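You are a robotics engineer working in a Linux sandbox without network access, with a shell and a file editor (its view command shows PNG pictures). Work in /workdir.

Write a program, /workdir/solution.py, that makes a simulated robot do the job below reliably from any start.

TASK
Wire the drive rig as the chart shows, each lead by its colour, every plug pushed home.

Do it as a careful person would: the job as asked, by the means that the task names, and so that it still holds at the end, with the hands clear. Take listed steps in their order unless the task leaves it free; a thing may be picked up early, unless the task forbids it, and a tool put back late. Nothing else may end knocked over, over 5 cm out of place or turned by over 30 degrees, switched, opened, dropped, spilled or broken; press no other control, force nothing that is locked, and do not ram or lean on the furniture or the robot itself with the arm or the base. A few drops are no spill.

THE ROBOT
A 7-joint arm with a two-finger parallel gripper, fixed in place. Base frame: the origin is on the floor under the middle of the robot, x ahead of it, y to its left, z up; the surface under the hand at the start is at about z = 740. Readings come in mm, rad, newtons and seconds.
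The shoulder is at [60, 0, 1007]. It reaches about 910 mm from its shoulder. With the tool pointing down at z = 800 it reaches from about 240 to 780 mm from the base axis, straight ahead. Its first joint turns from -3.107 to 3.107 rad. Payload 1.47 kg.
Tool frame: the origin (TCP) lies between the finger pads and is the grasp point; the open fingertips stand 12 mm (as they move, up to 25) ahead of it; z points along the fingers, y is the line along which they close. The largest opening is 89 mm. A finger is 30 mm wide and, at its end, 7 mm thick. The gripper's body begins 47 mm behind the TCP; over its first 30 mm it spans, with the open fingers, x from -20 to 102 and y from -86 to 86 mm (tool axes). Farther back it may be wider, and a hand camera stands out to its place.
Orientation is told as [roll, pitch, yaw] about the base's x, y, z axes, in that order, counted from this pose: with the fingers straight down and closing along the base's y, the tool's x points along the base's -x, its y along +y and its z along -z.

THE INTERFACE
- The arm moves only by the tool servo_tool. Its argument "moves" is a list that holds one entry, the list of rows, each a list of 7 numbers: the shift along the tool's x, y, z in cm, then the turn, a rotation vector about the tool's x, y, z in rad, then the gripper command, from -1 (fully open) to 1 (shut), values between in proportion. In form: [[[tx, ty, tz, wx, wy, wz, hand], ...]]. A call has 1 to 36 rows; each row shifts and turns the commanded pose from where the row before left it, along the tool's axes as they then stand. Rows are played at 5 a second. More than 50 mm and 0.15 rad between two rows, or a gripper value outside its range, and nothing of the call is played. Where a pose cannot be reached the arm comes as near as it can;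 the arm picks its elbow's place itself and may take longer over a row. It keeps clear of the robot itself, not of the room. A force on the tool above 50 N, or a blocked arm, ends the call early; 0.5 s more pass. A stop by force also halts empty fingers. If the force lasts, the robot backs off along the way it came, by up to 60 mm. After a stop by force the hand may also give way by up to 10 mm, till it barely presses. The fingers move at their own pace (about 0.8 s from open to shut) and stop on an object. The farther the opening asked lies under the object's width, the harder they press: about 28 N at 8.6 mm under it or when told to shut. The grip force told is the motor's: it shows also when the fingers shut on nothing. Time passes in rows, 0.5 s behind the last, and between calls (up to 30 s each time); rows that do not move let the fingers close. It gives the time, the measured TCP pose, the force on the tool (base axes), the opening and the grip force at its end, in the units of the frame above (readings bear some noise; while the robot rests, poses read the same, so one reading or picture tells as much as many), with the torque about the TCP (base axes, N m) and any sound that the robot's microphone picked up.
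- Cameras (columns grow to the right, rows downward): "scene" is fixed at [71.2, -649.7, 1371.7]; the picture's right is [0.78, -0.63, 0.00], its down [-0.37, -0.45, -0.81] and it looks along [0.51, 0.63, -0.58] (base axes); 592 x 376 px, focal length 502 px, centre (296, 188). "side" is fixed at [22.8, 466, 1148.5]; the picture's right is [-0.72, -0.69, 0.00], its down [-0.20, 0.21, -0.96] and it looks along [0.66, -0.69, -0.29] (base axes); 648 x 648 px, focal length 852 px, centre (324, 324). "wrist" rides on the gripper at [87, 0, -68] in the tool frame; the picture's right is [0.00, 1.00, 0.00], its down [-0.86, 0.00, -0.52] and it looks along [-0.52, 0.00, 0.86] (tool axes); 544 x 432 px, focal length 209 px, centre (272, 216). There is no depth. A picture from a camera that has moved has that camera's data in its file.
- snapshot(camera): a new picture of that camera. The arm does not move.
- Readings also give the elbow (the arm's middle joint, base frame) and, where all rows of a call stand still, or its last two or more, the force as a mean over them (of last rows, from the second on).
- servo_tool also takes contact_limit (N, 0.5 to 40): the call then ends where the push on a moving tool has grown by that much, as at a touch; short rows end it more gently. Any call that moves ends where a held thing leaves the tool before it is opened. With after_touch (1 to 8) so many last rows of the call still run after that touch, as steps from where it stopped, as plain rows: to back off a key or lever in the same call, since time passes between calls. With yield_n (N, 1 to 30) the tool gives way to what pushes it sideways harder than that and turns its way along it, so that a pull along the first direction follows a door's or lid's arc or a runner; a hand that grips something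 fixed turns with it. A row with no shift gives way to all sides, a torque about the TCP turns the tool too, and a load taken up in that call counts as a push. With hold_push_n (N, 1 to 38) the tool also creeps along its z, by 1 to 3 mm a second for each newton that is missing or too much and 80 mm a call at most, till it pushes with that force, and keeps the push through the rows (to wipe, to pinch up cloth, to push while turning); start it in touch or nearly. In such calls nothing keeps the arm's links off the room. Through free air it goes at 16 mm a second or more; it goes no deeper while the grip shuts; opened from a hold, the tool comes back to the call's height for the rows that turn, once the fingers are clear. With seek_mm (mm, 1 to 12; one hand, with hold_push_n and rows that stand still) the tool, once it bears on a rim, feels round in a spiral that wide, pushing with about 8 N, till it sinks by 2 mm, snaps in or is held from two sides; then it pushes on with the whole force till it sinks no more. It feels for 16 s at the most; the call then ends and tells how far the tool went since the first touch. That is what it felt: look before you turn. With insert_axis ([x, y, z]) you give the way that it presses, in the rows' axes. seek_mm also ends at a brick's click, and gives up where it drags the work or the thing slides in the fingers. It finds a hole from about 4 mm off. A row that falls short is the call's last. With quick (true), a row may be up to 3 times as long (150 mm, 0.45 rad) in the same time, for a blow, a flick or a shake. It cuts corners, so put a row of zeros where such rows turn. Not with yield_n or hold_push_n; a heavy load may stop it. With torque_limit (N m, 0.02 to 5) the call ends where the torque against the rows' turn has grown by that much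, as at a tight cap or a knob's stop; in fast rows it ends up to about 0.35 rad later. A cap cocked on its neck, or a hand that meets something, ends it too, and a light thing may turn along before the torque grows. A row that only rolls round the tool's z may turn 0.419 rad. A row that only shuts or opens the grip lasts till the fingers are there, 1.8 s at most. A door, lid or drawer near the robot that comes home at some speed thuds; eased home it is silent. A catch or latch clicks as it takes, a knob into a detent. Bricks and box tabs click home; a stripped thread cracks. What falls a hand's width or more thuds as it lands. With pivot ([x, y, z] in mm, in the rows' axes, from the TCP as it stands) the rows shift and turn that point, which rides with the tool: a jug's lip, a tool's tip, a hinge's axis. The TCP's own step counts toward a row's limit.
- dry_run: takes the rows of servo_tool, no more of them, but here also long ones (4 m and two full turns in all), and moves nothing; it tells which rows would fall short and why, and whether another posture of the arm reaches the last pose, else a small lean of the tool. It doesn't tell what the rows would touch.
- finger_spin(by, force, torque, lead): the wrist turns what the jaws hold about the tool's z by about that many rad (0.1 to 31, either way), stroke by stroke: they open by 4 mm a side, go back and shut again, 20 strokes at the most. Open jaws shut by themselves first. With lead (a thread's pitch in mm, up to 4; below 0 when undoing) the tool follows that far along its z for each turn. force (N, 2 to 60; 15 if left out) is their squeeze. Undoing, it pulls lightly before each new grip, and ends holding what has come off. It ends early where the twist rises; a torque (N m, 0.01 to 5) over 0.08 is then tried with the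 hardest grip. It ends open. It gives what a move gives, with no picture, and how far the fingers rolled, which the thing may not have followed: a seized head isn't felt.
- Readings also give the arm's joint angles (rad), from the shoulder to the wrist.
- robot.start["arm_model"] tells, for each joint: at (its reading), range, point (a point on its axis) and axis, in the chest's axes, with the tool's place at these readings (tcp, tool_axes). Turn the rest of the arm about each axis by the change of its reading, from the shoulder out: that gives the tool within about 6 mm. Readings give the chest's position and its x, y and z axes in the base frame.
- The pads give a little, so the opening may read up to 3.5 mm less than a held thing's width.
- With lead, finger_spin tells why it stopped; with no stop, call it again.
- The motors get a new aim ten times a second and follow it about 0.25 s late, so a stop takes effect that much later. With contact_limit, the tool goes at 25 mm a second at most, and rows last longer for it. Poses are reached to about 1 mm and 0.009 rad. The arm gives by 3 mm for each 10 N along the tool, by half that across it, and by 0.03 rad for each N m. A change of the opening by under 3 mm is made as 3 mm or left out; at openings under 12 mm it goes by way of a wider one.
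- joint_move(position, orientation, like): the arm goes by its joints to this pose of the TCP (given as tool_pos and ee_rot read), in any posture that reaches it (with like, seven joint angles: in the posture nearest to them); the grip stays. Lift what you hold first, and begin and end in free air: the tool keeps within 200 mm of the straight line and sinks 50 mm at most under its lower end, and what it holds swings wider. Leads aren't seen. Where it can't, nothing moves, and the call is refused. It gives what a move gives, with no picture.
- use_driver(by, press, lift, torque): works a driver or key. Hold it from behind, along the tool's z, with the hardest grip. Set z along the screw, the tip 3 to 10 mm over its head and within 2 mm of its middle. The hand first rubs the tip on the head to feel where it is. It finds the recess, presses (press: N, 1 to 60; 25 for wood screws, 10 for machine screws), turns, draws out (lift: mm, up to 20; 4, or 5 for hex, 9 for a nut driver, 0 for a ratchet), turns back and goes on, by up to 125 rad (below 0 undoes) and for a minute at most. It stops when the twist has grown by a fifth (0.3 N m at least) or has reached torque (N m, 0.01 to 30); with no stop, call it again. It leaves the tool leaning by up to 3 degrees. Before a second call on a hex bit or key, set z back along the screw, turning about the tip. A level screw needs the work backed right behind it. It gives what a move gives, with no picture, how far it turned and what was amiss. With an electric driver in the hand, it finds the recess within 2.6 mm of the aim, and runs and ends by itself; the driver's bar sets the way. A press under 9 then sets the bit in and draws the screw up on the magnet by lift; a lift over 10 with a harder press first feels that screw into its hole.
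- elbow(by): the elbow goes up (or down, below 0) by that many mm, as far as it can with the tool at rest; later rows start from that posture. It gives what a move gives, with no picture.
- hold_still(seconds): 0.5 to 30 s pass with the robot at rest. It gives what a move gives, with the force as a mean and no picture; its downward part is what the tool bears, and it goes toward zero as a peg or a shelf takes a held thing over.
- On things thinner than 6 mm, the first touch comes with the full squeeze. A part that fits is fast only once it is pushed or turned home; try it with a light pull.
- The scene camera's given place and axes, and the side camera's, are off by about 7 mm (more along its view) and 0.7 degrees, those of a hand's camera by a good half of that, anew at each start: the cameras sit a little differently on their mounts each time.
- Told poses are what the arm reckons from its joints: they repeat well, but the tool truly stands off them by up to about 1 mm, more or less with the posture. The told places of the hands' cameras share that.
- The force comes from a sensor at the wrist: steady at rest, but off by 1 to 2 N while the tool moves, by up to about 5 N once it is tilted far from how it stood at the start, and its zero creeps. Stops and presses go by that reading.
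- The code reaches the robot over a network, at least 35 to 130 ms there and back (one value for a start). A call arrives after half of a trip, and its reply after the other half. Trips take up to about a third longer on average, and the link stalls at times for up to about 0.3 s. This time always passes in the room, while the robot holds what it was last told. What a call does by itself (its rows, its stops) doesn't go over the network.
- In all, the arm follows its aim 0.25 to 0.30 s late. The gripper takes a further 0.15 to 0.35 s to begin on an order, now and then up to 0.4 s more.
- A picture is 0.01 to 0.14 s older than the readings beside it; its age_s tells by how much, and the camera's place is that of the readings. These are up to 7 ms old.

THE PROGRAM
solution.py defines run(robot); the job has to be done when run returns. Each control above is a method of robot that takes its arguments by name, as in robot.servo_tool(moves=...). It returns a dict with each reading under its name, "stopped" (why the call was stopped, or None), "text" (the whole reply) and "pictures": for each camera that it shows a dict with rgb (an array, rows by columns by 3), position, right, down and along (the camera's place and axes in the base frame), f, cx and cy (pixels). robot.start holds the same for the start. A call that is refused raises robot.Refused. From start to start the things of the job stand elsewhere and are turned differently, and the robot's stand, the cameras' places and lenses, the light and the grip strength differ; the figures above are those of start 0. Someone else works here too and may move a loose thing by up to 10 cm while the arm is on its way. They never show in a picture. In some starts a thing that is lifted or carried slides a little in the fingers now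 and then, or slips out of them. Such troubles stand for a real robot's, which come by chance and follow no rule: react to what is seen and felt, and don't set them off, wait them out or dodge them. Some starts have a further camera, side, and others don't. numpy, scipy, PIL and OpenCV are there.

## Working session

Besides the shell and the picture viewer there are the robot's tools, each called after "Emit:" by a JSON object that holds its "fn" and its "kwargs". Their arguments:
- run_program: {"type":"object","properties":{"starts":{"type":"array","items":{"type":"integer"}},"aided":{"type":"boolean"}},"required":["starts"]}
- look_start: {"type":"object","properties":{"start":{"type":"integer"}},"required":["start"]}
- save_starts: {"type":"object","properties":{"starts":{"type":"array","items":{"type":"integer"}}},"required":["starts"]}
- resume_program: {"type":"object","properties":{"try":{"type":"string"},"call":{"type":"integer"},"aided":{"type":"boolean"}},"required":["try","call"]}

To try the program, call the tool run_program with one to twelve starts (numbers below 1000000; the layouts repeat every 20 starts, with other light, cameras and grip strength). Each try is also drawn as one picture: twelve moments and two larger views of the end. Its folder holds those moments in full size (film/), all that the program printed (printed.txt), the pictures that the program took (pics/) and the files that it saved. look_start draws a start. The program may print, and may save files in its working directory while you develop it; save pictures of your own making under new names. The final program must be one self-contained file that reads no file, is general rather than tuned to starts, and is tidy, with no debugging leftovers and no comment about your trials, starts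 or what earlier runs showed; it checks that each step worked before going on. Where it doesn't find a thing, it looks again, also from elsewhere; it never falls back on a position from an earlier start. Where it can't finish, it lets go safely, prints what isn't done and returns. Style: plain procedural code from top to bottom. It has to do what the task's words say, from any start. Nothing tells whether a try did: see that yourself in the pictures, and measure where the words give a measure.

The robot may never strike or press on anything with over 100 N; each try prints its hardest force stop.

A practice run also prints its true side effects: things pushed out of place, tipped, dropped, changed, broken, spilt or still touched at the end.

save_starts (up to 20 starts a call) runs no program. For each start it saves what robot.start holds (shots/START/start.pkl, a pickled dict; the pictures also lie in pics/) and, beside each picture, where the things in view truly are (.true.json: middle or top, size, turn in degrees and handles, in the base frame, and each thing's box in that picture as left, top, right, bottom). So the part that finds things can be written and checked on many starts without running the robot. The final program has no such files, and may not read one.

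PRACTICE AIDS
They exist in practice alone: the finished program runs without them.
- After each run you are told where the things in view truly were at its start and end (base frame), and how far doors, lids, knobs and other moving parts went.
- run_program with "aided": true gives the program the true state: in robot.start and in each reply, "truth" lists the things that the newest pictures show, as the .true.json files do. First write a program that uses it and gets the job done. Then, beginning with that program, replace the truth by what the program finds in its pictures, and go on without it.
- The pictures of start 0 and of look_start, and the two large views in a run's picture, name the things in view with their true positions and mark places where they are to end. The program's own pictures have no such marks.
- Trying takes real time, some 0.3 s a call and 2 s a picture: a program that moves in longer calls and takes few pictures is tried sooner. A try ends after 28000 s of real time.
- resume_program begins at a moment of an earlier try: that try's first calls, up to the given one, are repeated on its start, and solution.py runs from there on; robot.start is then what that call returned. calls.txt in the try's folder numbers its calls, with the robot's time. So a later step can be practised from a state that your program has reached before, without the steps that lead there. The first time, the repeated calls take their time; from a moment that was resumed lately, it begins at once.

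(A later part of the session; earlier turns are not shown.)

View /workdir/runs/036_start158/film.png

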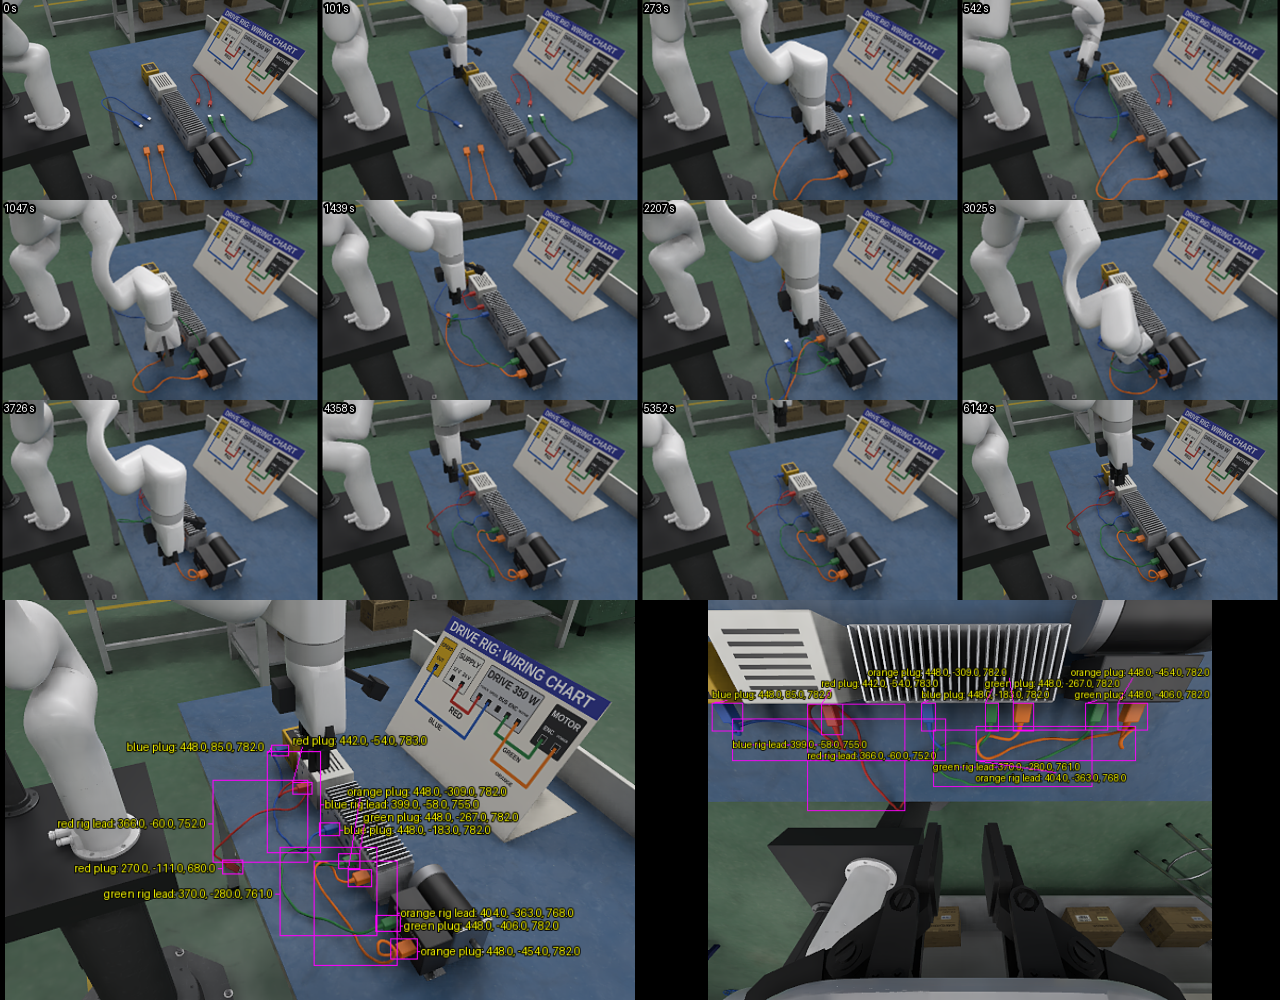

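```bash
cd /workdir && ls && ls src dev && wc -l src/* && cat src/a_head.py src/b_move.py
```

```text
dev
pics
runs
shots
solution.py
src
start0
v
dev:
an.py
ba.py
base.py
br.py
cur.py
det.py
e1.py
ed.py
final_v1.py
final_v2.py
final_v3.py
g_job_v1.py
geo.py
loose.pkl
mg.py
mk.sh
mont.py
ov.py
rd.py
rs.py
sh.py
st.py
t1.py
t10.py
t11.py
t12.py
t13.py
t14.py
t15.py
t16.py
t2.py
t3.py
t4.py
t5.py
t6.py
t7.py
t8.py
t9.py
tr.py
vw.py
wrap.py
x1.py
x2.py
x3.py
x4.py
x5.py
x_survey.py
xp.py

src:
a_head.py
b_move.py
c_pic.py
d_rig.py
e_plug.py
f_grasp.py
g_job.py
  133 src/a_head.py
  130 src/b_move.py
   81 src/c_pic.py
  148 src/d_rig.py
  161 src/e_plug.py
  250 src/f_grasp.py
  341 src/g_job.py
 1244 total
"""Wire the drive rig as its chart shows.

The wrist camera is calibrated on the scene, the rig is measured by its sockets, and each plug is
found by fitting a model to its outline, gripped from above and pushed home.
Lengths are in mm, angles in rad, and poses are 4 x 4 matrices.
"""
from contextlib import suppress
from itertools import combinations, product
from types import SimpleNamespace

import cv2
import numpy as np
from numpy.linalg import inv, norm
from scipy.optimize import least_squares
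from scipy.spatial.transform import Rotation

# The chart: the two sockets that each lead joins.
WIRING = {
    "blue": ("speed OUT", "drive SPEED"),
    "orange": ("motor POWER", "drive MOTOR"),
    "green": ("drive ENC", "motor ENC"),
    "red": ("drive POWER", "supply 24 V"),
}

# The rig, in its own frame: the origin is on the table under the drive's BUS socket,
# x points into the front panels and y along them. Sockets are (y, width, height).
TABLE_Z = 740.0
SOCKET_Z = 42.0
SOCKETS = {
    "speed OUT": (310.8, 13, 9), "supply 12 V": (219.5, 6, 6), "supply 24 V": (171.0, 6, 6),
    "drive POWER": (84.5, 6, 6), "drive SPEED": (42.0, 13, 9), "drive BUS": (0.0, 13, 9),
    "drive ENC": (-42.0, 13, 9), "drive MOTOR": (-84.5, 15, 8),
    "motor ENC": (-180.5, 13, 9), "motor POWER": (-228.5, 15, 8),
}
UNITS = np.array([  # boxes: lowest and highest corner
    [[0, 276, 0], [56, 346, 72]], [[0, 140, 0], [80, 250, 74]],
    [[0, -110, 0], [70, 110, 72]], [[2, -108, 0], [68, 108, 85]],
    [[0, -257, 0], [45, -152, 72]], [[45, -272, 0], [115, -138, 70]],
    [[58, -272, 0], [102, -138, 80]], [[72, -305, 0], [90, -272, 55]],
], float)
GAPS = (263.0, 125.0, -131.0)  # between the units, along y
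CHART_LEAN, CHART_HEIGHT = 0.3, 290.0

# A plug, in its own frame: the origin is the middle of its body, x points to its nose.
# Sizes are (length, width, height).
BODY = {"blue": (25, 15, 14), "green": (25, 15, 14), "orange": (25, 20, 14), "red": (25, 15, 14)}
NOSE = {"blue": [(11.7, 12, 8), (1.8, 10.5, 3)], "green": [(11.7, 12, 8), (1.8, 10.5, 3)],
        "orange": [(12, 14, 7)], "red": [(10, 5.5, 5.5)]}
ROUNDING = 1.8
TAIL = (-25.0, 0.0, 0.0)
CORD_REACH = 375.0  # from tail to tail, with a little slack
GOOD_MATCH = 0.8

# The robot.
DOWN = np.diag([-1.0, 1.0, -1.0])
SHOULDER = np.array([60.0, 0.0, 1007.0])
STAND_FRONT, STAND_SIDES = 163.0, (-140.0, 220.0)
FULL_OPENING = 89.0
FINGER_TIP = 25.0
ARM_GIVE = 0.5  # mm for each newton of a level push
TRAVEL_HEIGHT, CARRY_HEIGHT = 160.0, 135.0
TABLE_CHROMA = np.array([-0.21, 0.2])


# ---------------------------------------------------------------- geometry

def pose(position=(0, 0, 0), angles=(0, 0, 0)):
    """The pose, or stack of poses, with this position and (roll, pitch, yaw)."""
    turn = Rotation.from_euler("xyz", angles).as_matrix()
    result = np.zeros(np.broadcast_shapes(np.shape(position)[:-1], turn.shape[:-2]) + (4, 4))
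    result[..., :3, :3], result[..., :3, 3], result[..., 3, 3] = turn, position, 1
    return result


def apply(frame, points):
    """Points given in a frame, or in a stack of frames, in the axes that the frame stands in."""
    shift = frame[..., None, :3, 3] if frame.ndim > 2 else frame[:3, 3]
    return np.asarray(points, float) @ np.swapaxes(frame[..., :3, :3], -1, -2) + shift


def unit(vectors):
    return vectors / np.maximum(norm(vectors, axis=-1, keepdims=True), 1e-9)


def wrap(angle):
    return (angle + np.pi) % (2 * np.pi) - np.pi


def heading(frame):
    return np.arctan2(frame[..., 1, 0], frame[..., 0, 0])


def grid(xs, ys, zs):
    return np.stack(np.meshgrid(xs, ys, zs, indexing="ij"), -1).reshape(-1, 3).astype(float)


def box_distance(points, boxes):
    """Distance of each point from the nearest box, below zero inside it."""
    nearest = np.full(points.shape[:-1], np.inf)
    for low, high in boxes:
        beyond = np.maximum(low - points, points - high)
        nearest = np.minimum(nearest, norm(np.maximum(beyond, 0), axis=-1) + np.minimum(beyond.max(-1), 0))
    return nearest


def hidden(eye, points, boxes):
    """Whether a box stands between the eye and each point."""
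    result = np.zeros(points.shape[:-1], bool)
    way = points - eye + 1e-6
    for low, high in boxes:
        first, second = (low - eye) / way, (high - eye) / way
        enter, leave = np.minimum(first, second).max(-1), np.maximum(first, second).min(-1)
        result |= (enter < leave) & (enter < 1) & (leave > 0)
    return result


def climb(score, starts, spread, rounds=30, size=60):
    """Improve each start by an evolution strategy; return the best result and its score."""
    random = np.random.default_rng(0)
    mean = np.array(starts, float)
    count, dims = mean.shape
    shape = np.tile(np.diag(np.square(spread, dtype=float)), (count, 1, 1))
    for _ in range(rounds):
        root = np.linalg.cholesky(shape + 1e-12 * np.eye(dims))
        steps = random.normal(size=(count, size, dims)) @ np.swapaxes(root, 1, 2)
        scores = score((mean[:, None] + steps).reshape(-1, dims)).reshape(count, size)
        best = np.take_along_axis(steps, np.argsort(-scores)[:, :size // 5, None], 1)
        shape = 0.5 * shape + 0.5 * np.swapaxes(best, 1, 2) @ best / best.shape[1]
        mean += best.mean(1)
    scores = score(mean)
    return mean[np.argmax(scores)], scores.max()


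# ---------------------------------------------------------------- moving the arm

def hand_pose(position, yaw, lean=(0, 0, 0)):
    """A pose of the tool: fingers down, turned by yaw, then leant by a level rotation vector."""
    result = pose(position, (0, 0, yaw))
    result[:3, :3] = Rotation.from_rotvec(lean).as_matrix() @ result[:3, :3] @ DOWN
    return result


def yaw_and_lean(tool):
    axis = np.cross([0, 0, -1], tool[:3, 2])
    lean = unit(axis) * np.arctan2(norm(axis), -tool[2, 2])
    return heading(Rotation.from_rotvec(-lean).as_matrix() @ tool[:3, :3] @ DOWN), lean


def bearing(tool):
    return np.arctan2(tool[1, 3] - SHOULDER[1], tool[0, 3] - SHOULDER[0])


def wrist_angle(tool):
    """About where the last joint stands at this pose."""
    return wrap(np.pi + bearing(tool) - yaw_and_lean(tool)[0])


def within_reach(tool):
    """Whether the arm's sixth joint would lie neither too far from the shoulder nor too near."""
    axis = tool[:3, 2]
    flange = tool[:3, 3] - 247 * axis - SHOULDER
    joint = flange - 76 * unit(flange - axis * (flange @ axis))
    return 115 < norm(joint) < 638 and norm(flange[:2]) > 185


def shifted(frame, by):
    return pose(by) @ frame


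def note(job, reply):
    job.reading = reply
    job.tool = pose(reply["tool_pos"], reply["ee_rot"])
    job.tool[:3, :3] = job.tool[:3, :3] @ DOWN
    return reply


def path_between(start, goal, step, turn=None):
    """Poses from start to goal, at most one row apart."""
    (yaw, lean), (end_yaw, end_lean) = yaw_and_lean(start), yaw_and_lean(goal)
    turn = wrap(end_yaw - yaw) if turn is None else turn
    way = goal[:3, 3] - start[:3, 3]
    count = int(np.ceil(max(norm(way) / step, (abs(turn) + norm(end_lean - lean)) / 0.14, 1)))
    return [hand_pose(start[:3, 3] + part * way, yaw + part * turn, lean + part * (end_lean - lean))
            for part in np.linspace(0, 1, count + 1)]


def rows_along(job, path):
    steps = [inv(before) @ after for before, after in zip(path, path[1:])]
    return [[*(step[:3, 3] / 10).tolist(), *Rotation.from_matrix(step[:3, :3]).as_rotvec().tolist(), job.grip]
            for step in steps]


def heard(job, sound):
    return sound in str(job.reading.get("heard"))


def fell_short(reply):
    return "short by" in reply["text"]


def follow(job, path, limit=None):
    """Run along a path that begins at the tool; False if a touch, a stop or the arm's reach ended it."""
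    rows = rows_along(job, path + path[-1:])
    options = {"contact_limit": limit} if limit else {}
    for first in range(0, len(rows), 36):
        note(job, job.robot.servo_tool(moves=[rows[first:first + 36]], **options))
        if heard(job, "pop"):  # some plug has come loose
            job.doubted |= job.plugged
        if job.reading["stopped"] or fell_short(job.reading):
            return False
    return True


def move(job, goal, step=40, limit=None):
    return follow(job, path_between(job.tool, goal, step), limit)


def glide(job, start, goal, step, limit):
    """Take out what error is left at the start, then go straight on to the goal."""
    return follow(job, path_between(job.tool, start, 10)[:-1] + path_between(start, goal, step), limit)


def route(job, goal, height, step=40):
    """A path that rises to the height, crosses over clear of the chart, turning the way the wrist has room for,
    and comes down."""
    start, joint = job.tool, job.reading["joint angles"][6]
    turn = joint + wrap(wrist_angle(start) - joint) - wrist_angle(goal) + bearing(goal) - bearing(start)
    stops = [shifted(end, (0, 0, max(0, job.rig[2, 3] + height - end[2, 3]))) for end in (start, goal)]
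    if job.chart is not None and abs(turn) > 0.2:
        room = [-apply(inv(job.chart), stop[:3, 3])[0] for stop in stops]
        stops[1:1] = [shifted(stop, job.rig[:3, 0] * min(0, gap - 115)) for stop, gap in zip(stops, room)]
    stops = [start, *stops, goal]
    path = [start]
    for index, (before, after) in enumerate(zip(stops, stops[1:])):
        if index == len(stops) // 2 - 1:
            path += path_between(before, after, step, turn)[1:]
        elif not np.allclose(before, after):
            path += path_between(before, after, step)[1:]
    return path


def travel(job, goal):
    return follow(job, route(job, goal, TRAVEL_HEIGHT))


def ease_posture(job):
    """Bring the arm upright again if it is stuck or its first joint has wandered far from the hand's bearing."""
    if fell_short(job.reading) or abs(job.reading["joint angles"][0] - bearing(job.tool)) > 1.5:
        rest = hand_pose((min(430, job.rig[0, 3] - 20), 0, TABLE_Z + 340), np.pi)
        if not travel(job, rest):  # the hand can't rise close to the shoulder
            outward = (job.tool[:3, 3] - SHOULDER) * [1, 1, 0]
            move(job, shifted(job.tool, unit(outward) * max(0, 230 - norm(outward))), 10, 10)
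            travel(job, rest)
        with suppress(job.robot.Refused):
            note(job, job.robot.joint_move(position=job.reading["tool_pos"], orientation=job.reading["ee_rot"],
                                           like=[0, -0.3, 0, 2, 0, 1.4, 0]))


def set_opening(job, width):
    job.grip = 1 - 2 * width / FULL_OPENING
    note(job, job.robot.servo_tool(moves=[[[0, 0, 0, 0, 0, 0, job.grip]] * 2]))
```

```bash
cd /workdir && cat src/f_grasp.py
```

```text
# ---------------------------------------------------------------- finding and gripping a plug

def tip_depth(opening):
    """How far the fingertips stand ahead of the tool's origin."""
    return FINGER_TIP - 13 * (opening / FULL_OPENING) ** 3


def hand_points(opening):
    """Points on the outside of the hand and wrist, in the tool's frame."""
    half = opening / 2
    boxes = [((-15, side * half, top), (15, side * (half + out), bottom)) for side in (-1, 1)
             for out, top, bottom in ((7, 13, tip_depth(opening)), (12, -12, 13), (25, -24, -12))]
    boxes += [((-10, -half - 39, -33), (10, half + 39, -24)), ((-10, -half - 52, -60), (10, half + 52, -33)),
              ((-26, -52, -100), (26, 52, -45)), ((-37, -52, -160), (37, 52, -100)),
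              ((-56, -25, -125), (-26, 25, -82)), ((76, -14, -103), (110, 14, -60)),
              ((26, -14, -150), (100, 14, -95)), ((-45, -45, -300), (45, 45, -160))]
    points = []
    for low, high in np.array(boxes, float):
        spacing = 7 if high[2] > -50 else 14
        solid = grid(*(np.linspace(a, b, int(abs(b - a) / spacing) + 2) for a, b in zip(low, high)))
        points.append(solid[(np.isclose(solid, low) | np.isclose(solid, high)).any(1)])
    return np.concatenate(points)


def clearance(job, tool, points, but=None):
    """How far these points of the hand stay from the rig, its plugs (but one), the chart and the table."""
    local = apply(inv(job.rig) @ tool, points)
    plugs = [seat(name)[:3, 3] + box for name in job.plugged - {but}
             for box in ([[-14, -10, -7], [12, 10, 7]], [[-32, -4, -4], [0, 4, 4]])]
    room = min(box_distance(local, [*UNITS, *plugs]).min(), local[points[:, 2] < 0, 2].min() - 3)
    if job.chart is not None:
        room = min(room, box_distance(apply(inv(job.chart) @ tool, points), job.chart_box).min() - 3)
    return room


def reachable(job, path):
    """Whether the arm can follow a path that begins at the tool."""
    return not fell_short(job.robot.dry_run(moves=[rows_along(job, path[:-1:len(path) // 30 + 1] + path[-1:])]))


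def look_closely(job, point):
    """Two near views of a point, from well apart."""
    hand, options = hand_points(32), []
    lens = job.lens.mount
    for yaw, tilt, way, height in product((np.pi, np.pi / 2, -np.pi / 2), (0, 0.35), range(8), (165, 205, 250)):
        tool = job.rig @ hand_pose((0, 0, 0), yaw) @ pose(angles=(0, tilt, 0))
        eye = point + [65 * np.cos(way * np.pi / 4), 65 * np.sin(way * np.pi / 4), height]
        tool[:3, 3] = eye - tool[:3, :3] @ lens[:3, 3]
        around = point + grid([-18, 18], [-18, 18], [0])
        pixels = to_pixels(job.lens, apply(inv(tool @ lens), around))
        if within_reach(tool) and (pixels > 20).all() and (pixels < job.lens.centre * [1.9, 1.1]).all():
            local = apply(inv(job.rig), np.r_[[eye], around])
            covered = hidden(local[0], local[1:][box_distance(local[1:], UNITS) > 0], UNITS).sum()
            cost = 0.002 * height + 0.2 * covered + 0.05 * (yaw != np.pi) + job.random.uniform(0, 0.1)
            if clearance(job, tool, hand) > 20:
                options.append((tool, unit(eye - point), yaw, cost))
    pair = min(combinations(options, 2), default=[], key=lambda two: (
        two[0][3] + two[1][3] + 0.1 * (two[0][2] != two[1][2]) - 1.5 * norm(two[0][1] - two[1][1])))
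    return [look_from(job, tool) for tool, *_ in sorted(pair, key=lambda one: norm(one[0][:3, 3] - job.tool[:3, 3]))]


def in_sight(job, tool, plug):
    """Whether no unit stands between a plug and the camera, with the tool at this pose."""
    local = apply(inv(job.rig), np.r_[[(tool @ job.lens.mount)[:3, 3]], apply(plug, grid([-12, 12], [-6, 6], [0]))])
    return not hidden(local[0], local[1:], UNITS).any()


def find_plug(job, colour, order):
    """A loose plug of this colour and the views that show it. Of two, it is the one just put down, whose cord
    lies on top, else the one nearer the rig, which the other would drag against a unit. Order -1 reverses that."""
    def rank(point):
        local = apply(inv(job.rig), point)
        distance = box_distance(local, UNITS) if job.put_down is None else norm(point - job.put_down)
        return order * distance + 3 * max(0, local[2] - 20)

    stations = [job.rig @ hand_pose((x, y, 200), np.pi, (0, lean, 0))
                for x, lean in ((-105, 0), (70, -0.35)) for y in (-350, -140, 130, 350)]
    stations += [job.rig @ hand_pose((-20, y, 230), 0.6) for y in (-150, 150)]
    last_seen = job.last_seen.get(colour, job.rig[:3, 3])
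    for station in sorted(stations, key=lambda tool: norm(tool[:2, 3] + job.rig[:2, 0] * 50 - last_seen[:2])):
        spots = spot_plugs(job, [look_from(job, station)], colour)
        for spot in sorted(spots, key=rank)[:3]:
            views = look_closely(job, spot)
            nearby = [point for point in spot_plugs(job, views, colour) if norm(point - spot) < 100] if views else []
            for point in sorted(nearby, key=rank)[:3] + [spot] * bool(views):
                plug, match = fit_loose_plug(job, views, colour, point)
                if match > GOOD_MATCH and box_distance(apply(inv(job.rig), plug[:3, 3]), UNITS) > 2:
                    job.last_seen[colour] = plug[:3, 3]
                    find_chart(job, views)
                    return plug, views
    return None, []


def bare_table(job, views, points):
    """How surely these points of the table are seen to be bare, from 0 to 1."""
    return np.max([sample(colour_map(job, view, "table"), project(view, points)) for view in views], 0)


def upright(colour, plug):
    """The same plug described with a broad face up; a round plug has four of them."""
    turns = np.arange(0, 4, 1 if colour == "red" else 2) * np.pi / 2
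    return max((plug @ pose(angles=(turn, 0, 0)) for turn in turns), key=lambda frame: frame[2, 2])


def home_pose(job, name, held):
    """Where the tool stands when the plug that it holds is home."""
    return job.rig @ seat(name) @ inv(held)


def fits_in(job, colour, name, held, part=0.45):
    """Whether the hand has room to push this part of the plug's nose into its socket, held as it is."""
    tool = shifted(home_pose(job, name, held), (part - 1) * nose_length(colour) * job.rig[:3, 0])
    return within_reach(tool) and clearance(job, tool, hand_points(BODY[colour][1] + 9), name) > 1


def above_table(job, tool, opening):
    """The pose drawn back along the fingers as far as keeps their tips off the table."""
    tips = apply(tool, grid([-15, 15], [-opening / 2 - 7, opening / 2 + 7], [tip_depth(opening - 10)]))
    return tool @ pose((0, 0, max(0, job.rig[2, 3] + 1 - tips[:, 2].min()) / tool[2, 2]))


def side_grips(job, colour, plug):
    """Grips across a plug's body: (awkwardness, tool pose, opening, whether a broad face is toward the hand)."""
    for face in range(4):
        turned = plug @ pose(angles=(face * np.pi / 2, 0, 0))
        if turned[2, 2] < 0.3 and abs(plug[2, 0]) < 0.7:
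            continue
        width, height = BODY[colour][1:] if face % 2 == 0 else BODY[colour][:0:-1]
        sides = apply(turned, grid(range(-11, 12, 2), [-width / 2, width / 2], np.arange(-6, 7) * height / 14))
        for roll, pitch, back in product(np.arange(-6, 7) * 0.087, np.arange(-8, 9) * 0.087, (5, 9, 13)):
            opening = width + 10 + 8 * abs(roll)
            tool = turned @ pose((-back, 0, 0), (np.pi + roll, 0, 0)) @ pose(angles=(0, pitch, 0)) @ pose((0, 0, -18))
            lean = np.arccos(-tool[2, 2])
            if lean < 0.8:
                tool = above_table(job, tool, opening)
                local = apply(inv(tool), sides)
                cover = ((abs(local[:, 0]) < 15) & (local[:, 2] < FINGER_TIP)).mean()
                if cover > 0.25:
                    cost = (roll / 0.12) ** 2 + (pitch / 0.35) ** 2 + lean ** 2 + 5 * (1 - cover)
                    yield cost, tool, opening, face % 2 == 0 or colour == "red"


def end_grips(job, colour, plug):
    """Grips more or less along a plug, which have room next to a unit but only serve to move it.
    The rear finger stands beside the cord or, less surely, on it."""
    corners = np.concatenate([grid(*box.T) for box in plug_boxes(colour)])
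    styles = [(side * slant, side * (12.5 * slant - 19), False) for side in (-1, 1) for slant in (0.2, 0.32, 0.45)]
    styles += product(np.arange(-6, 7) * 0.18, (-7, 0, 7), [True])
    leans = grid(np.arange(-2, 3) * 0.12, [-0.16, 0, 0.16], [0])
    for (slant, aside, on_cord), lean, flip in product(styles, leans, (-1, 1)):
        jaws = pose(plug[:3, 3], (0, 0, heading(plug) + slant))
        along = apply(inv(jaws) @ plug, np.r_[corners, grid([-22.5 * on_cord], [-3, 3], [0])])[:, 0]
        opening = np.ptp(along) + 11
        tool = jaws @ pose(((along.min() + along.max()) / 2, 0, -2.5 if on_cord else -6), lean)
        tool = above_table(job, tool @ hand_pose((0, aside, tip_depth(opening - 10)), flip * np.pi / 2), opening)
        cost = 4 + min(abs(slant), 0.3) + 0.15 * abs(aside) if on_cord else 1 + 8 * abs(abs(slant) - 0.32)
        cost += norm(lean / [0.15, 0.1, 1]) ** 2 + 30 * plug[2, 0] ** 2
        yield cost + (not in_sight(job, shifted(tool, (0, 0, 45)), plug)), tool, opening, False


def footprint(job, tool, opening):
    """Points of the table under the open fingertips."""
    across = opening / 2 + np.arange(0, 9, 2)
    tips = apply(tool, grid(range(-16, 17, 2), np.r_[across, -across], [tip_depth(opening)]))
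    return tips * [1, 1, 0] + [0, 0, job.rig[2, 3]]


def plan_grasps(job, colour, name, plug, views, patience):
    """Grips on a plug that keep the hand clear, best first: (rank, tool pose, opening, whether it can plug in).
    The patience is how much more awkward a grip may be if it saves putting the plug down first."""
    options = [*side_grips(job, colour, plug), *end_grips(job, colour, plug)]
    bare = bare_table(job, views, np.array([footprint(job, tool, opening) for _, tool, opening, _ in options]))
    costs = [cost + 16 * (1 + job.misses) * np.sqrt(max(0, 0.998 - part.mean())) + patience * (not usable)
             for (cost, *_, usable), part in zip(options, bare)]
    grasps = []
    for index in np.argsort(costs):
        _, tool, opening, usable = options[index]
        if len(grasps) >= 6 and costs[index] > grasps[5][0]:
            break
        above = tool @ pose((0, 0, -20))
        stops, hand = (tool, above, shifted(above, (0, 0, 45))), hand_points(opening)
        room = min(clearance(job, stop, hand) for stop in stops) if all(map(within_reach, stops)) else 0
        if room > 1.5:
            cramped = usable and not fits_in(job, colour, name, held_pose(colour, tool, plug), 0.6)
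            rank = costs[index] + (max(0, 8 - room) / 2.5) ** 2 + patience * cramped
            grasps = sorted(grasps + [(rank, tool, opening, usable and not cramped)], key=lambda grasp: grasp[0])
    return grasps[:6]


def held_pose(colour, tool, plug):
    """The plug's pose in the tool's frame, with a broad face toward the hand."""
    flip = pose(angles=(np.pi, 0, 0))
    return flip @ upright(colour, flip @ inv(tool) @ plug)


def holding(job):
    return job.grip == 1 and job.reading["gripper_width"] > 11


def let_go(job):
    """Open a little and draw the fingers back along themselves."""
    set_opening(job, max(job.reading["gripper_width"], 15) + 10)
    move(job, job.tool @ pose((-1.5, 0, -30)), 15)


def settled(job, colour, plug):
    """The pose in the tool's frame that a plug takes as the fingers shut on it."""
    held = held_pose(colour, job.tool, plug)
    slack = BODY[colour][1] - job.reading["gripper_width"]
    if slack > -7:  # it lies across the fingers
        if abs(slack) < 0.4 if abs(held[1, 2]) > 0.7 else slack > 0.5:  # they are on its other two faces
            held = held_pose(colour, job.tool, plug @ pose(angles=(np.pi / 2, 0, 0)))
        held[:3, :3] = pose(angles=(0, 0, np.pi * (held[0, 0] < 0) - heading(held)))[:3, :3] @ held[:3, :3]
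        held[1, 3] = 0
    return held


def pick_up(job, colour, name, plug, views, patience):
    """Grip the plug after a last look at it. Return its pose in the tool's frame and whether the grip
    will do for plugging in, or None."""
    for last_look in (True, False):
        for _, tool, opening, usable in plan_grasps(job, colour, name, plug, views, patience):
            above = tool @ pose((0, 0, -20))
            lookout = shifted(above, (0, 0, 25))
            near = norm(inv(job.tool) @ lookout - np.eye(4), axis=0) < [0.7, 0.7, 0.7, 30]
            approach = path_between(job.tool, lookout, 10) if near.all() else route(job, lookout, TRAVEL_HEIGHT, 30)
            if reachable(job, approach + [above, tool]):
                break
        else:
            return None
        job.grip = 1 - 2 * opening / FULL_OPENING
        if not follow(job, approach):
            return None
        if last_look and in_sight(job, job.tool, plug):
            views = views + [look(job)]
            plug, _ = fit_loose_plug(job, views, colour, plug[:3, 3])
            if plug_matcher(job, views[-1:], colour)(plug[None])[0] < 0.6 * GOOD_MATCH:
                return None
    if not move(job, above, 10, 6):
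        return None
    glide(job, above, tool, 4, 5)
    if norm(job.tool[:3, 3] - tool[:3, 3]) > 7:
        return None
    set_opening(job, 0)
    if not holding(job) or job.reading["gripper_width"] > opening - 3:
        let_go(job)
        return None
    return settled(job, colour, plug), usable
```

```bash
cd /workdir && cat src/g_job.py
```

```text
# ---------------------------------------------------------------- plugging in

def gap_to_panel(job, colour, name):
    """How far the plug in this socket stands out, seen from above; None if there is none."""
    view = look_from(job, job.rig @ hand_pose((-110, SOCKETS[name][0], 130), np.pi))
    match = plug_matcher(job, [view], colour)

    def score(numbers):
        doubt = np.square(numbers[:, 1:] / [1.5, 1]).sum(1)
        return match(job.rig @ seat(name) @ pose(numbers * [-1, 1, 1])) - 0.03 * doubt

    tries = grid(np.arange(-1, nose_length(colour), 0.5), [-1, 0, 1], [0])
    best, quality = climb(score, tries[np.argsort(-score(tries))[:2]], (0.5, 0.5, 0.5), 12, 30)
    return best[0] if quality > 0.5 * GOOD_MATCH else None


def pushing_force(job):
    return -np.dot(job.reading["contact_force"], job.rig[:3, 0])


def push(job, name, distance):
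    """Push the held plug along its socket, or pull it, giving way to the sides."""
    path = path_between(job.tool, shifted(job.tool, distance * job.rig[:3, 0]), 2.5)
    limit = float(np.clip(38 - pushing_force(job), 8, 32))
    note(job, job.robot.servo_tool(moves=[rows_along(job, path)], yield_n=1.5, contact_limit=limit))
    if heard(job, "snap"):
        job.snapped.add(name)


def push_home(job, name, home):
    """Push the plug in, harder step by step, until it snaps; then ease off. Return the hardest push."""
    hardest = 0
    for step in range(6):
        left = (home[:3, 3] - job.tool[:3, 3]) @ job.rig[:3, 0]
        if heard(job, "snap") or hardest > (18 if name in job.snapped else 33) or left < -5 or not holding(job):
            break
        push(job, name, 4 if step and pushing_force(job) > 10 else max(left, 0) + 9)
        hardest = max(hardest, pushing_force(job))
    for _ in range(5):
        if pushing_force(job) > 4.5:
            push(job, name, -ARM_GIVE / 2 * pushing_force(job))
    return hardest


def insert(job, colour, name, held):
    """Bring the held plug into its socket and push it home; False if it doesn't enter."""
    home, way, nose = shifted(home_pose(job, name, held), job.aim_error), job.rig[:3, 0], nose_length(colour)

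    def at_depth(depth):
        return shifted(home, (depth - nose) * way)

    def depth():
        return nose + (job.tool[:3, 3] - home[:3, 3]) @ way

    if not (move(job, at_depth(-12), 10, 10) and move(job, at_depth(-5), 4, 10)):
        return False
    if not glide(job, at_depth(-4), at_depth(9), 2, 9) and depth() < 5 and holding(job):
        rim = depth()
        note(job, job.robot.servo_tool(moves=[[[0, 0, 0, 0, 0, 0, job.grip]] * 3], hold_push_n=12, seek_mm=6,
                                       insert_axis=(way @ job.tool[:3, :3]).tolist()))
        if depth() < max(rim + 2, 2.5):
            move(job, shifted(job.tool, -18 * way), 5)
            return False
    if heard(job, "snap"):
        job.snapped.add(name)
    hardest = push_home(job, name, home)
    if name in job.snapped:
        job.aim_error += 0.5 * np.clip((job.tool[:3, 3] - home[:3, 3]) * [0, 0, 1], -2, 2)
    elif hardest < 8:
        move(job, shifted(job.tool, -30 * way), 5)
        return False
    return holding(job)


def carry(job, goal, low=95):
    """Carry the held plug over whatever is in the way; where its cord catches, go on higher up."""
    hand = np.r_[hand_points(job.reading["gripper_width"]), grid([-25, 30], [0], [30])]
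    room = [clearance(job, stop, hand) for stop in route(job, goal, low, 20)]
    clear = min(room) > min(room[0], room[-1], 25) - 2
    for height, limit in ((low if clear else CARRY_HEIGHT, 7), (175, 9), (200, 10), (150, 12), (215, 14)):
        if follow(job, route(job, goal, height, 10), limit) or not holding(job):
            break
    return holding(job) and norm(job.tool[:3, 3] - goal[:3, 3]) < 10


def follow_cord(job, plug):
    """Take a plug from behind the rig to the gap that its cord runs toward, so that the cord wraps no unit."""
    local = inv(job.rig) @ plug
    gaps = [y for y in GAPS if 40 < (local[1, 3] - y) * np.sign(local[1, 0]) < 200]
    if local[0, 3] > 70 and abs(local[1, 0]) > 0.5 and gaps:
        over_gap = job.tool.copy()
        over_gap[:3, 3] = apply(job.rig, (50, min(gaps, key=lambda y: abs(y - local[1, 3])), CARRY_HEIGHT + 15))
        carry(job, over_gap)


def straighten_cord(job, name, held):
    """Draw the held plug away from this socket along the front of the rig, so that their cord sheds its kinks."""
    y = SOCKETS[name][0]
    plug = job.rig @ pose((-100, y - np.sign(y) * (CORD_REACH - 110), 65), (0, 0, -np.sign(y) * np.pi / 2))
    tool = pose(angles=(0, 0, heading(plug) - heading(job.tool @ held))) @ job.tool
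    tool = shifted(tool, plug[:3, 3] - (tool @ held)[:3, 3])
    if carry(job, tool):
        move(job, shifted(tool, 130 * plug[:3, 0]), 5, 3)


def resting_places(job, colour, plug):
    """Poses on the table near a plug that is held up, best first: bare, and where its cord would trail slackly."""
    here = inv(job.rig) @ plug
    shifts = grid(range(-165, 166, 15), range(-165, 166, 15), [0])
    spots = here[:3, 3] * [1, 1, 0] + shifts
    trail = shifts + 80 * here[:3, 0]
    swings = np.array([0, -0.5, 0.5, -1, 1])[:, None]
    yaws = np.arctan2(trail[:, 1], trail[:, 0]) + swings
    places = job.rig @ pose(np.tile(spots, (len(swings), 1)), yaws.reshape(-1, 1) * [0, 0, 1])
    bare = bare_table(job, job.recent_views, apply(places, grid(range(-32, 29, 4), range(-24, 25, 4), [0]))).mean(1)
    costs = (0.012 * norm(shifts, axis=1) - 0.004 * shifts @ here[:3, 0] + 0.6 * swings ** 2
             + 0.2 * wrap(yaws - heading(here)) ** 2 + 0.06 * np.maximum(0, -100 - spots[:, 0]))
    costs = np.where(box_distance(spots, UNITS) > 60, costs, np.inf).ravel() + 10 * (1 - bare)
    for name in plugged_ends(job, colour):
        span = norm(apply(inv(job.rig) @ places, [TAIL])[:, 0] - apply(seat(name), TAIL), axis=1)
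        costs[span + 80 * np.tile(spots[:, 0] > 0, len(swings)) > CORD_REACH] = np.inf  # longer over the rig
    return places[np.argsort(costs)[:np.isfinite(costs).sum()]] @ pose((0, 0, 7))


def lay_down(job, colour, held):
    """Put the held plug down where it is easy to grip, as flat as the hand allows."""
    roll = np.arctan2(held[2, 1], -held[2, 2])
    on_side = abs(roll) > 1
    left = 0.85 * np.sign(roll) - roll if on_side else -roll / 2
    if on_side and plugged_ends(job, colour):  # a kink in the cord would roll the plug back
        straighten_cord(job, min(plugged_ends(job, colour)), held)
    look(job)
    hand, empty_hand = hand_points(job.reading["gripper_width"] + 10), hand_points(30)

    def lowered(tool):
        height = min(apply(tool, hand)[:, 2].min() - 1 - 3 * on_side, (tool @ held)[2, 3] - 8)
        return shifted(tool, (0, 0, job.rig[2, 3] - height))

    rolls = [left]
    if abs(left) > 0.55:  # it may be turned either way, and its cord's twist may undo one of them
        job.roll_way *= -1
        rolls = [left, np.pi - left][::int(job.roll_way * np.sign(left))]
    for angle, place in product(rolls + [-roll], resting_places(job, colour, job.tool @ held)):
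        tool = lowered(place @ pose(angles=(angle, 0, 0)) @ inv(held))
        next_grip = place @ hand_pose((-5, 0, 19), np.pi)
        if (within_reach(tool) and within_reach(next_grip) and abs(wrist_angle(tool) - wrist_angle(job.tool)) < 2
                and clearance(job, shifted(tool, (0, 0, 5)), hand) > 8 and clearance(job, next_grip, empty_hand) > 8):
            carry(job, shifted(tool, (0, 0, 25)), 55)
            break
    move(job, lowered(job.tool), 4, 4)
    job.last_seen[colour] = job.put_down = (job.tool @ held)[:3, 3]
    let_go(job)


def deliver(job, colour, name, held):
    """Take the held plug to its socket and plug it in; failing that, lay it down for a better grip."""
    for _ in range(2):
        before = shifted(home_pose(job, name, held), -(nose_length(colour) + 24) * job.rig[:3, 0] + [0, 0, 25])
        if not fits_in(job, colour, name, held) or not carry(job, before):
            break
        held, match = fit_held_plug(job, look(job), colour, held)
        if match < 0.75 * GOOD_MATCH or not fits_in(job, colour, name, held):
            break
        if insert(job, colour, name, held):
            job.plugged.add(name)
            job.doubted.discard(name)
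            return let_go(job)
    if holding(job):
        lay_down(job, colour, held)
    else:
        job.last_seen[colour] = job.tool[:3, 3]


def fetch(job, colour, name, attempt):
    """One go at bringing a loose plug into this socket. Where that keeps failing,
    the lead's other plug is taken, or the plug is moved elsewhere first."""
    plug, views = find_plug(job, colour, -1 if job.misses % 4 == 2 or not job.misses and attempt % 4 == 3 else 1)
    patience = -5 if job.misses % 4 == 3 else 5 + 3 * min(attempt, 4)
    grip = None if plug is None else pick_up(job, colour, name, plug, views, patience)
    if grip is None:
        job.misses += 1
        return
    held, usable = grip
    job.misses, job.put_down = 0, None
    move(job, job.tool @ pose((0, 0, -20)), 5, 8)
    if not usable:
        return lay_down(job, colour, held)
    if plugged_ends(job, colour):
        follow_cord(job, plug)
    deliver(job, colour, name, held)


def take_hold(job, colour, name, gap, yaw=0):
    """Grip a plug that stands out of its socket by this gap. Return its pose in the tool's frame, or None."""
    held = pose(angles=(0, 0, yaw)) @ pose((7, 0, 16), (np.pi, 0, 0))
    tool = shifted(home_pose(job, name, held), -gap * job.rig[:3, 0])
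    set_opening(job, BODY[colour][1] + 10)
    if travel(job, shifted(tool, (0, 0, 40))) and move(job, tool, 4, 6):
        set_opening(job, 0)
    if not holding(job):
        let_go(job)
        return None
    return held


def unplug(job, colour, name):
    push(job, name, -nose_length(colour) - 12)
    job.plugged.discard(name)
    job.snapped.discard(name)


def press_in(job, colour, name, gap):
    """Push home a plug that stands out of its socket by this gap; if it never snaps, plug it in anew."""
    held = take_hold(job, colour, name, gap)
    if held is None:
        return
    push_home(job, name, home_pose(job, name, held))
    job.doubted.discard(name)
    if name in job.snapped or not holding(job):
        return let_go(job)
    unplug(job, colour, name)
    deliver(job, colour, name, held)


def connect(job, colour, name):
    """Work on one socket until its plug has snapped home and is seen there; True if it was so from the first."""
    job.misses, job.put_down, pressed = 0, None, False
    for attempt in range(12):
        ease_posture(job)
        gap = gap_to_panel(job, colour, name) if name in job.plugged else None
        if gap is None:
            job.plugged.discard(name)
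            job.snapped.discard(name)
            pressed = False
            fetch(job, colour, name, attempt)
        elif name in job.snapped - job.doubted and gap < (3.5 if pressed else 2.5):
            return attempt == 0
        else:
            if pressed:  # and that didn't help
                job.snapped.discard(name)
            pressed = True
            press_in(job, colour, name, gap)
    job.snapped.discard(name)
    return False


def cords_on_stand(job):
    """The colours of the cords that reach over to the robot's stand, each with the y at which it does."""
    view = look_from(job, hand_pose((260, np.mean(STAND_SIDES), TABLE_Z + 200), np.pi, (0, 0.3, 0)))
    edge = grid(np.arange(STAND_FRONT - 25, STAND_FRONT + 8), np.arange(*STAND_SIDES), [TABLE_Z + 3])
    found = {colour: edge[sample(colour_map(job, view, colour), project(view, edge)) > 0.7, 1] for colour in WIRING}
    return {colour: np.median(ys) for colour, ys in found.items() if len(ys) >= 40}


def sweep_cord(job, y):
    """Draw a loop of cord aside with the fingertips, past the corner of the stand."""
    inside = hand_pose((STAND_FRONT + 60, y, TABLE_Z + FINGER_TIP + 3), np.pi / 2, (0, 0.25, 0))
    set_opening(job, 0)
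    if travel(job, shifted(inside, (0, 0, 50))):
        move(job, inside, 5, 3)
        move(job, shifted(job.tool, (20, np.copysign(125, y - np.mean(STAND_SIDES)), 0)), 4, 2)
        move(job, shifted(job.tool, (0, 0, 60)), 10)
    set_opening(job, 30)


def curl_cord(job, colour):
    """Unplug one end of a lead, turn it round as far as the wrist goes and lay it down; the turn curls the cord up."""
    name = max(WIRING[colour], key=lambda end: abs(bearing(job.rig @ seat(end))))
    held = take_hold(job, colour, name, 0, np.pi)
    if held is not None:
        unplug(job, colour, name)
        above = shifted(job.tool, -45 * job.rig[:3, 0] + [0, 0, 80])
        carry(job, hand_pose(above[:3, 3], bearing(above) - np.copysign(0.4, wrist_angle(job.tool))))
        lay_down(job, colour, held)


def new_job(robot):
    job = SimpleNamespace(robot=robot, grip=-1.0, mount_error=np.eye(4), colour_cast=np.zeros(2),
                          rig=pose((0, 0, TABLE_Z)), chart=None, plugged=set(), snapped=set(), doubted=set(),
                          astray={}, last_seen={}, put_down=None, roll_way=1, recent_views=[], misses=0,
                          aim_error=np.zeros(3), random=np.random.default_rng(0))
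    note(job, robot.start)
    return job


def measure_scene(job):
    """Find the rig, calibrate the camera on it, and note the chart and the leads."""
    if not find_rig(job):
        return False
    views = survey(job)
    calibrate(job, views)
    job.rig, match = fit_sockets(job, views[:4])
    job.lens = SimpleNamespace(mount=inv(views[0].tool) @ views[0].camera, focal=views[0].focal, centre=views[0].centre)
    measure_colour_cast(job, views, apply(job.rig, grid(range(-150, 220, 10), range(-300, 400, 10), [0])))
    find_chart(job, views[4:])
    for colour in WIRING:
        spots = [spot for view in views for spot in spot_plugs(job, [view], colour)]
        if spots:
            job.last_seen[colour] = np.median(spots, 0)
    return match > 0.25


def wire_rig(job, ends):
    """Connect every end, and go over them all again until a round finds nothing to mend or tidy."""
    set_opening(job, 30)
    for rounds_left in range(6, 0, -1):
        sound = all([connect(job, colour, name) for colour, name in ends])
        job.astray = cords_on_stand(job)
        if job.astray and rounds_left > 2 and len(job.snapped) == len(ends):
            for colour, y in job.astray.items():
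                if colour == "red":  # its loop is too narrow to sweep without pulling at a plug
                    curl_cord(job, colour)
                else:
                    sweep_cord(job, y)
        elif sound:
            break
    travel(job, job.rig @ hand_pose((-60, 0, 260), np.pi))


def give_up(job):
    """Set down whatever is held and lift the hand clear."""
    if holding(job):
        move(job, shifted(job.tool, (0, 0, TABLE_Z + FINGER_TIP - job.tool[2, 3])), 5, 4)
        let_go(job)
    move(job, shifted(job.tool, (0, 0, 80)), 10, 10)


def run(robot):
    job = new_job(robot)
    ends = [(colour, name) for colour, names in WIRING.items() for name in names]
    try:
        if measure_scene(job) or measure_scene(job):
            wire_rig(job, ends)
        else:
            print("The rig was not found.")
    except robot.Refused as refusal:
        print("The robot refused a call:", refusal)
        give_up(job)
    missing = [f"{colour} into {name}" for colour, name in ends if name not in job.snapped - job.doubted]
    missing += [f"the {colour} cord off the robot's stand" for colour in job.astray]
    print("Not done: " + ", ".join(missing) + "." if missing else "All four leads are plugged in.")
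```

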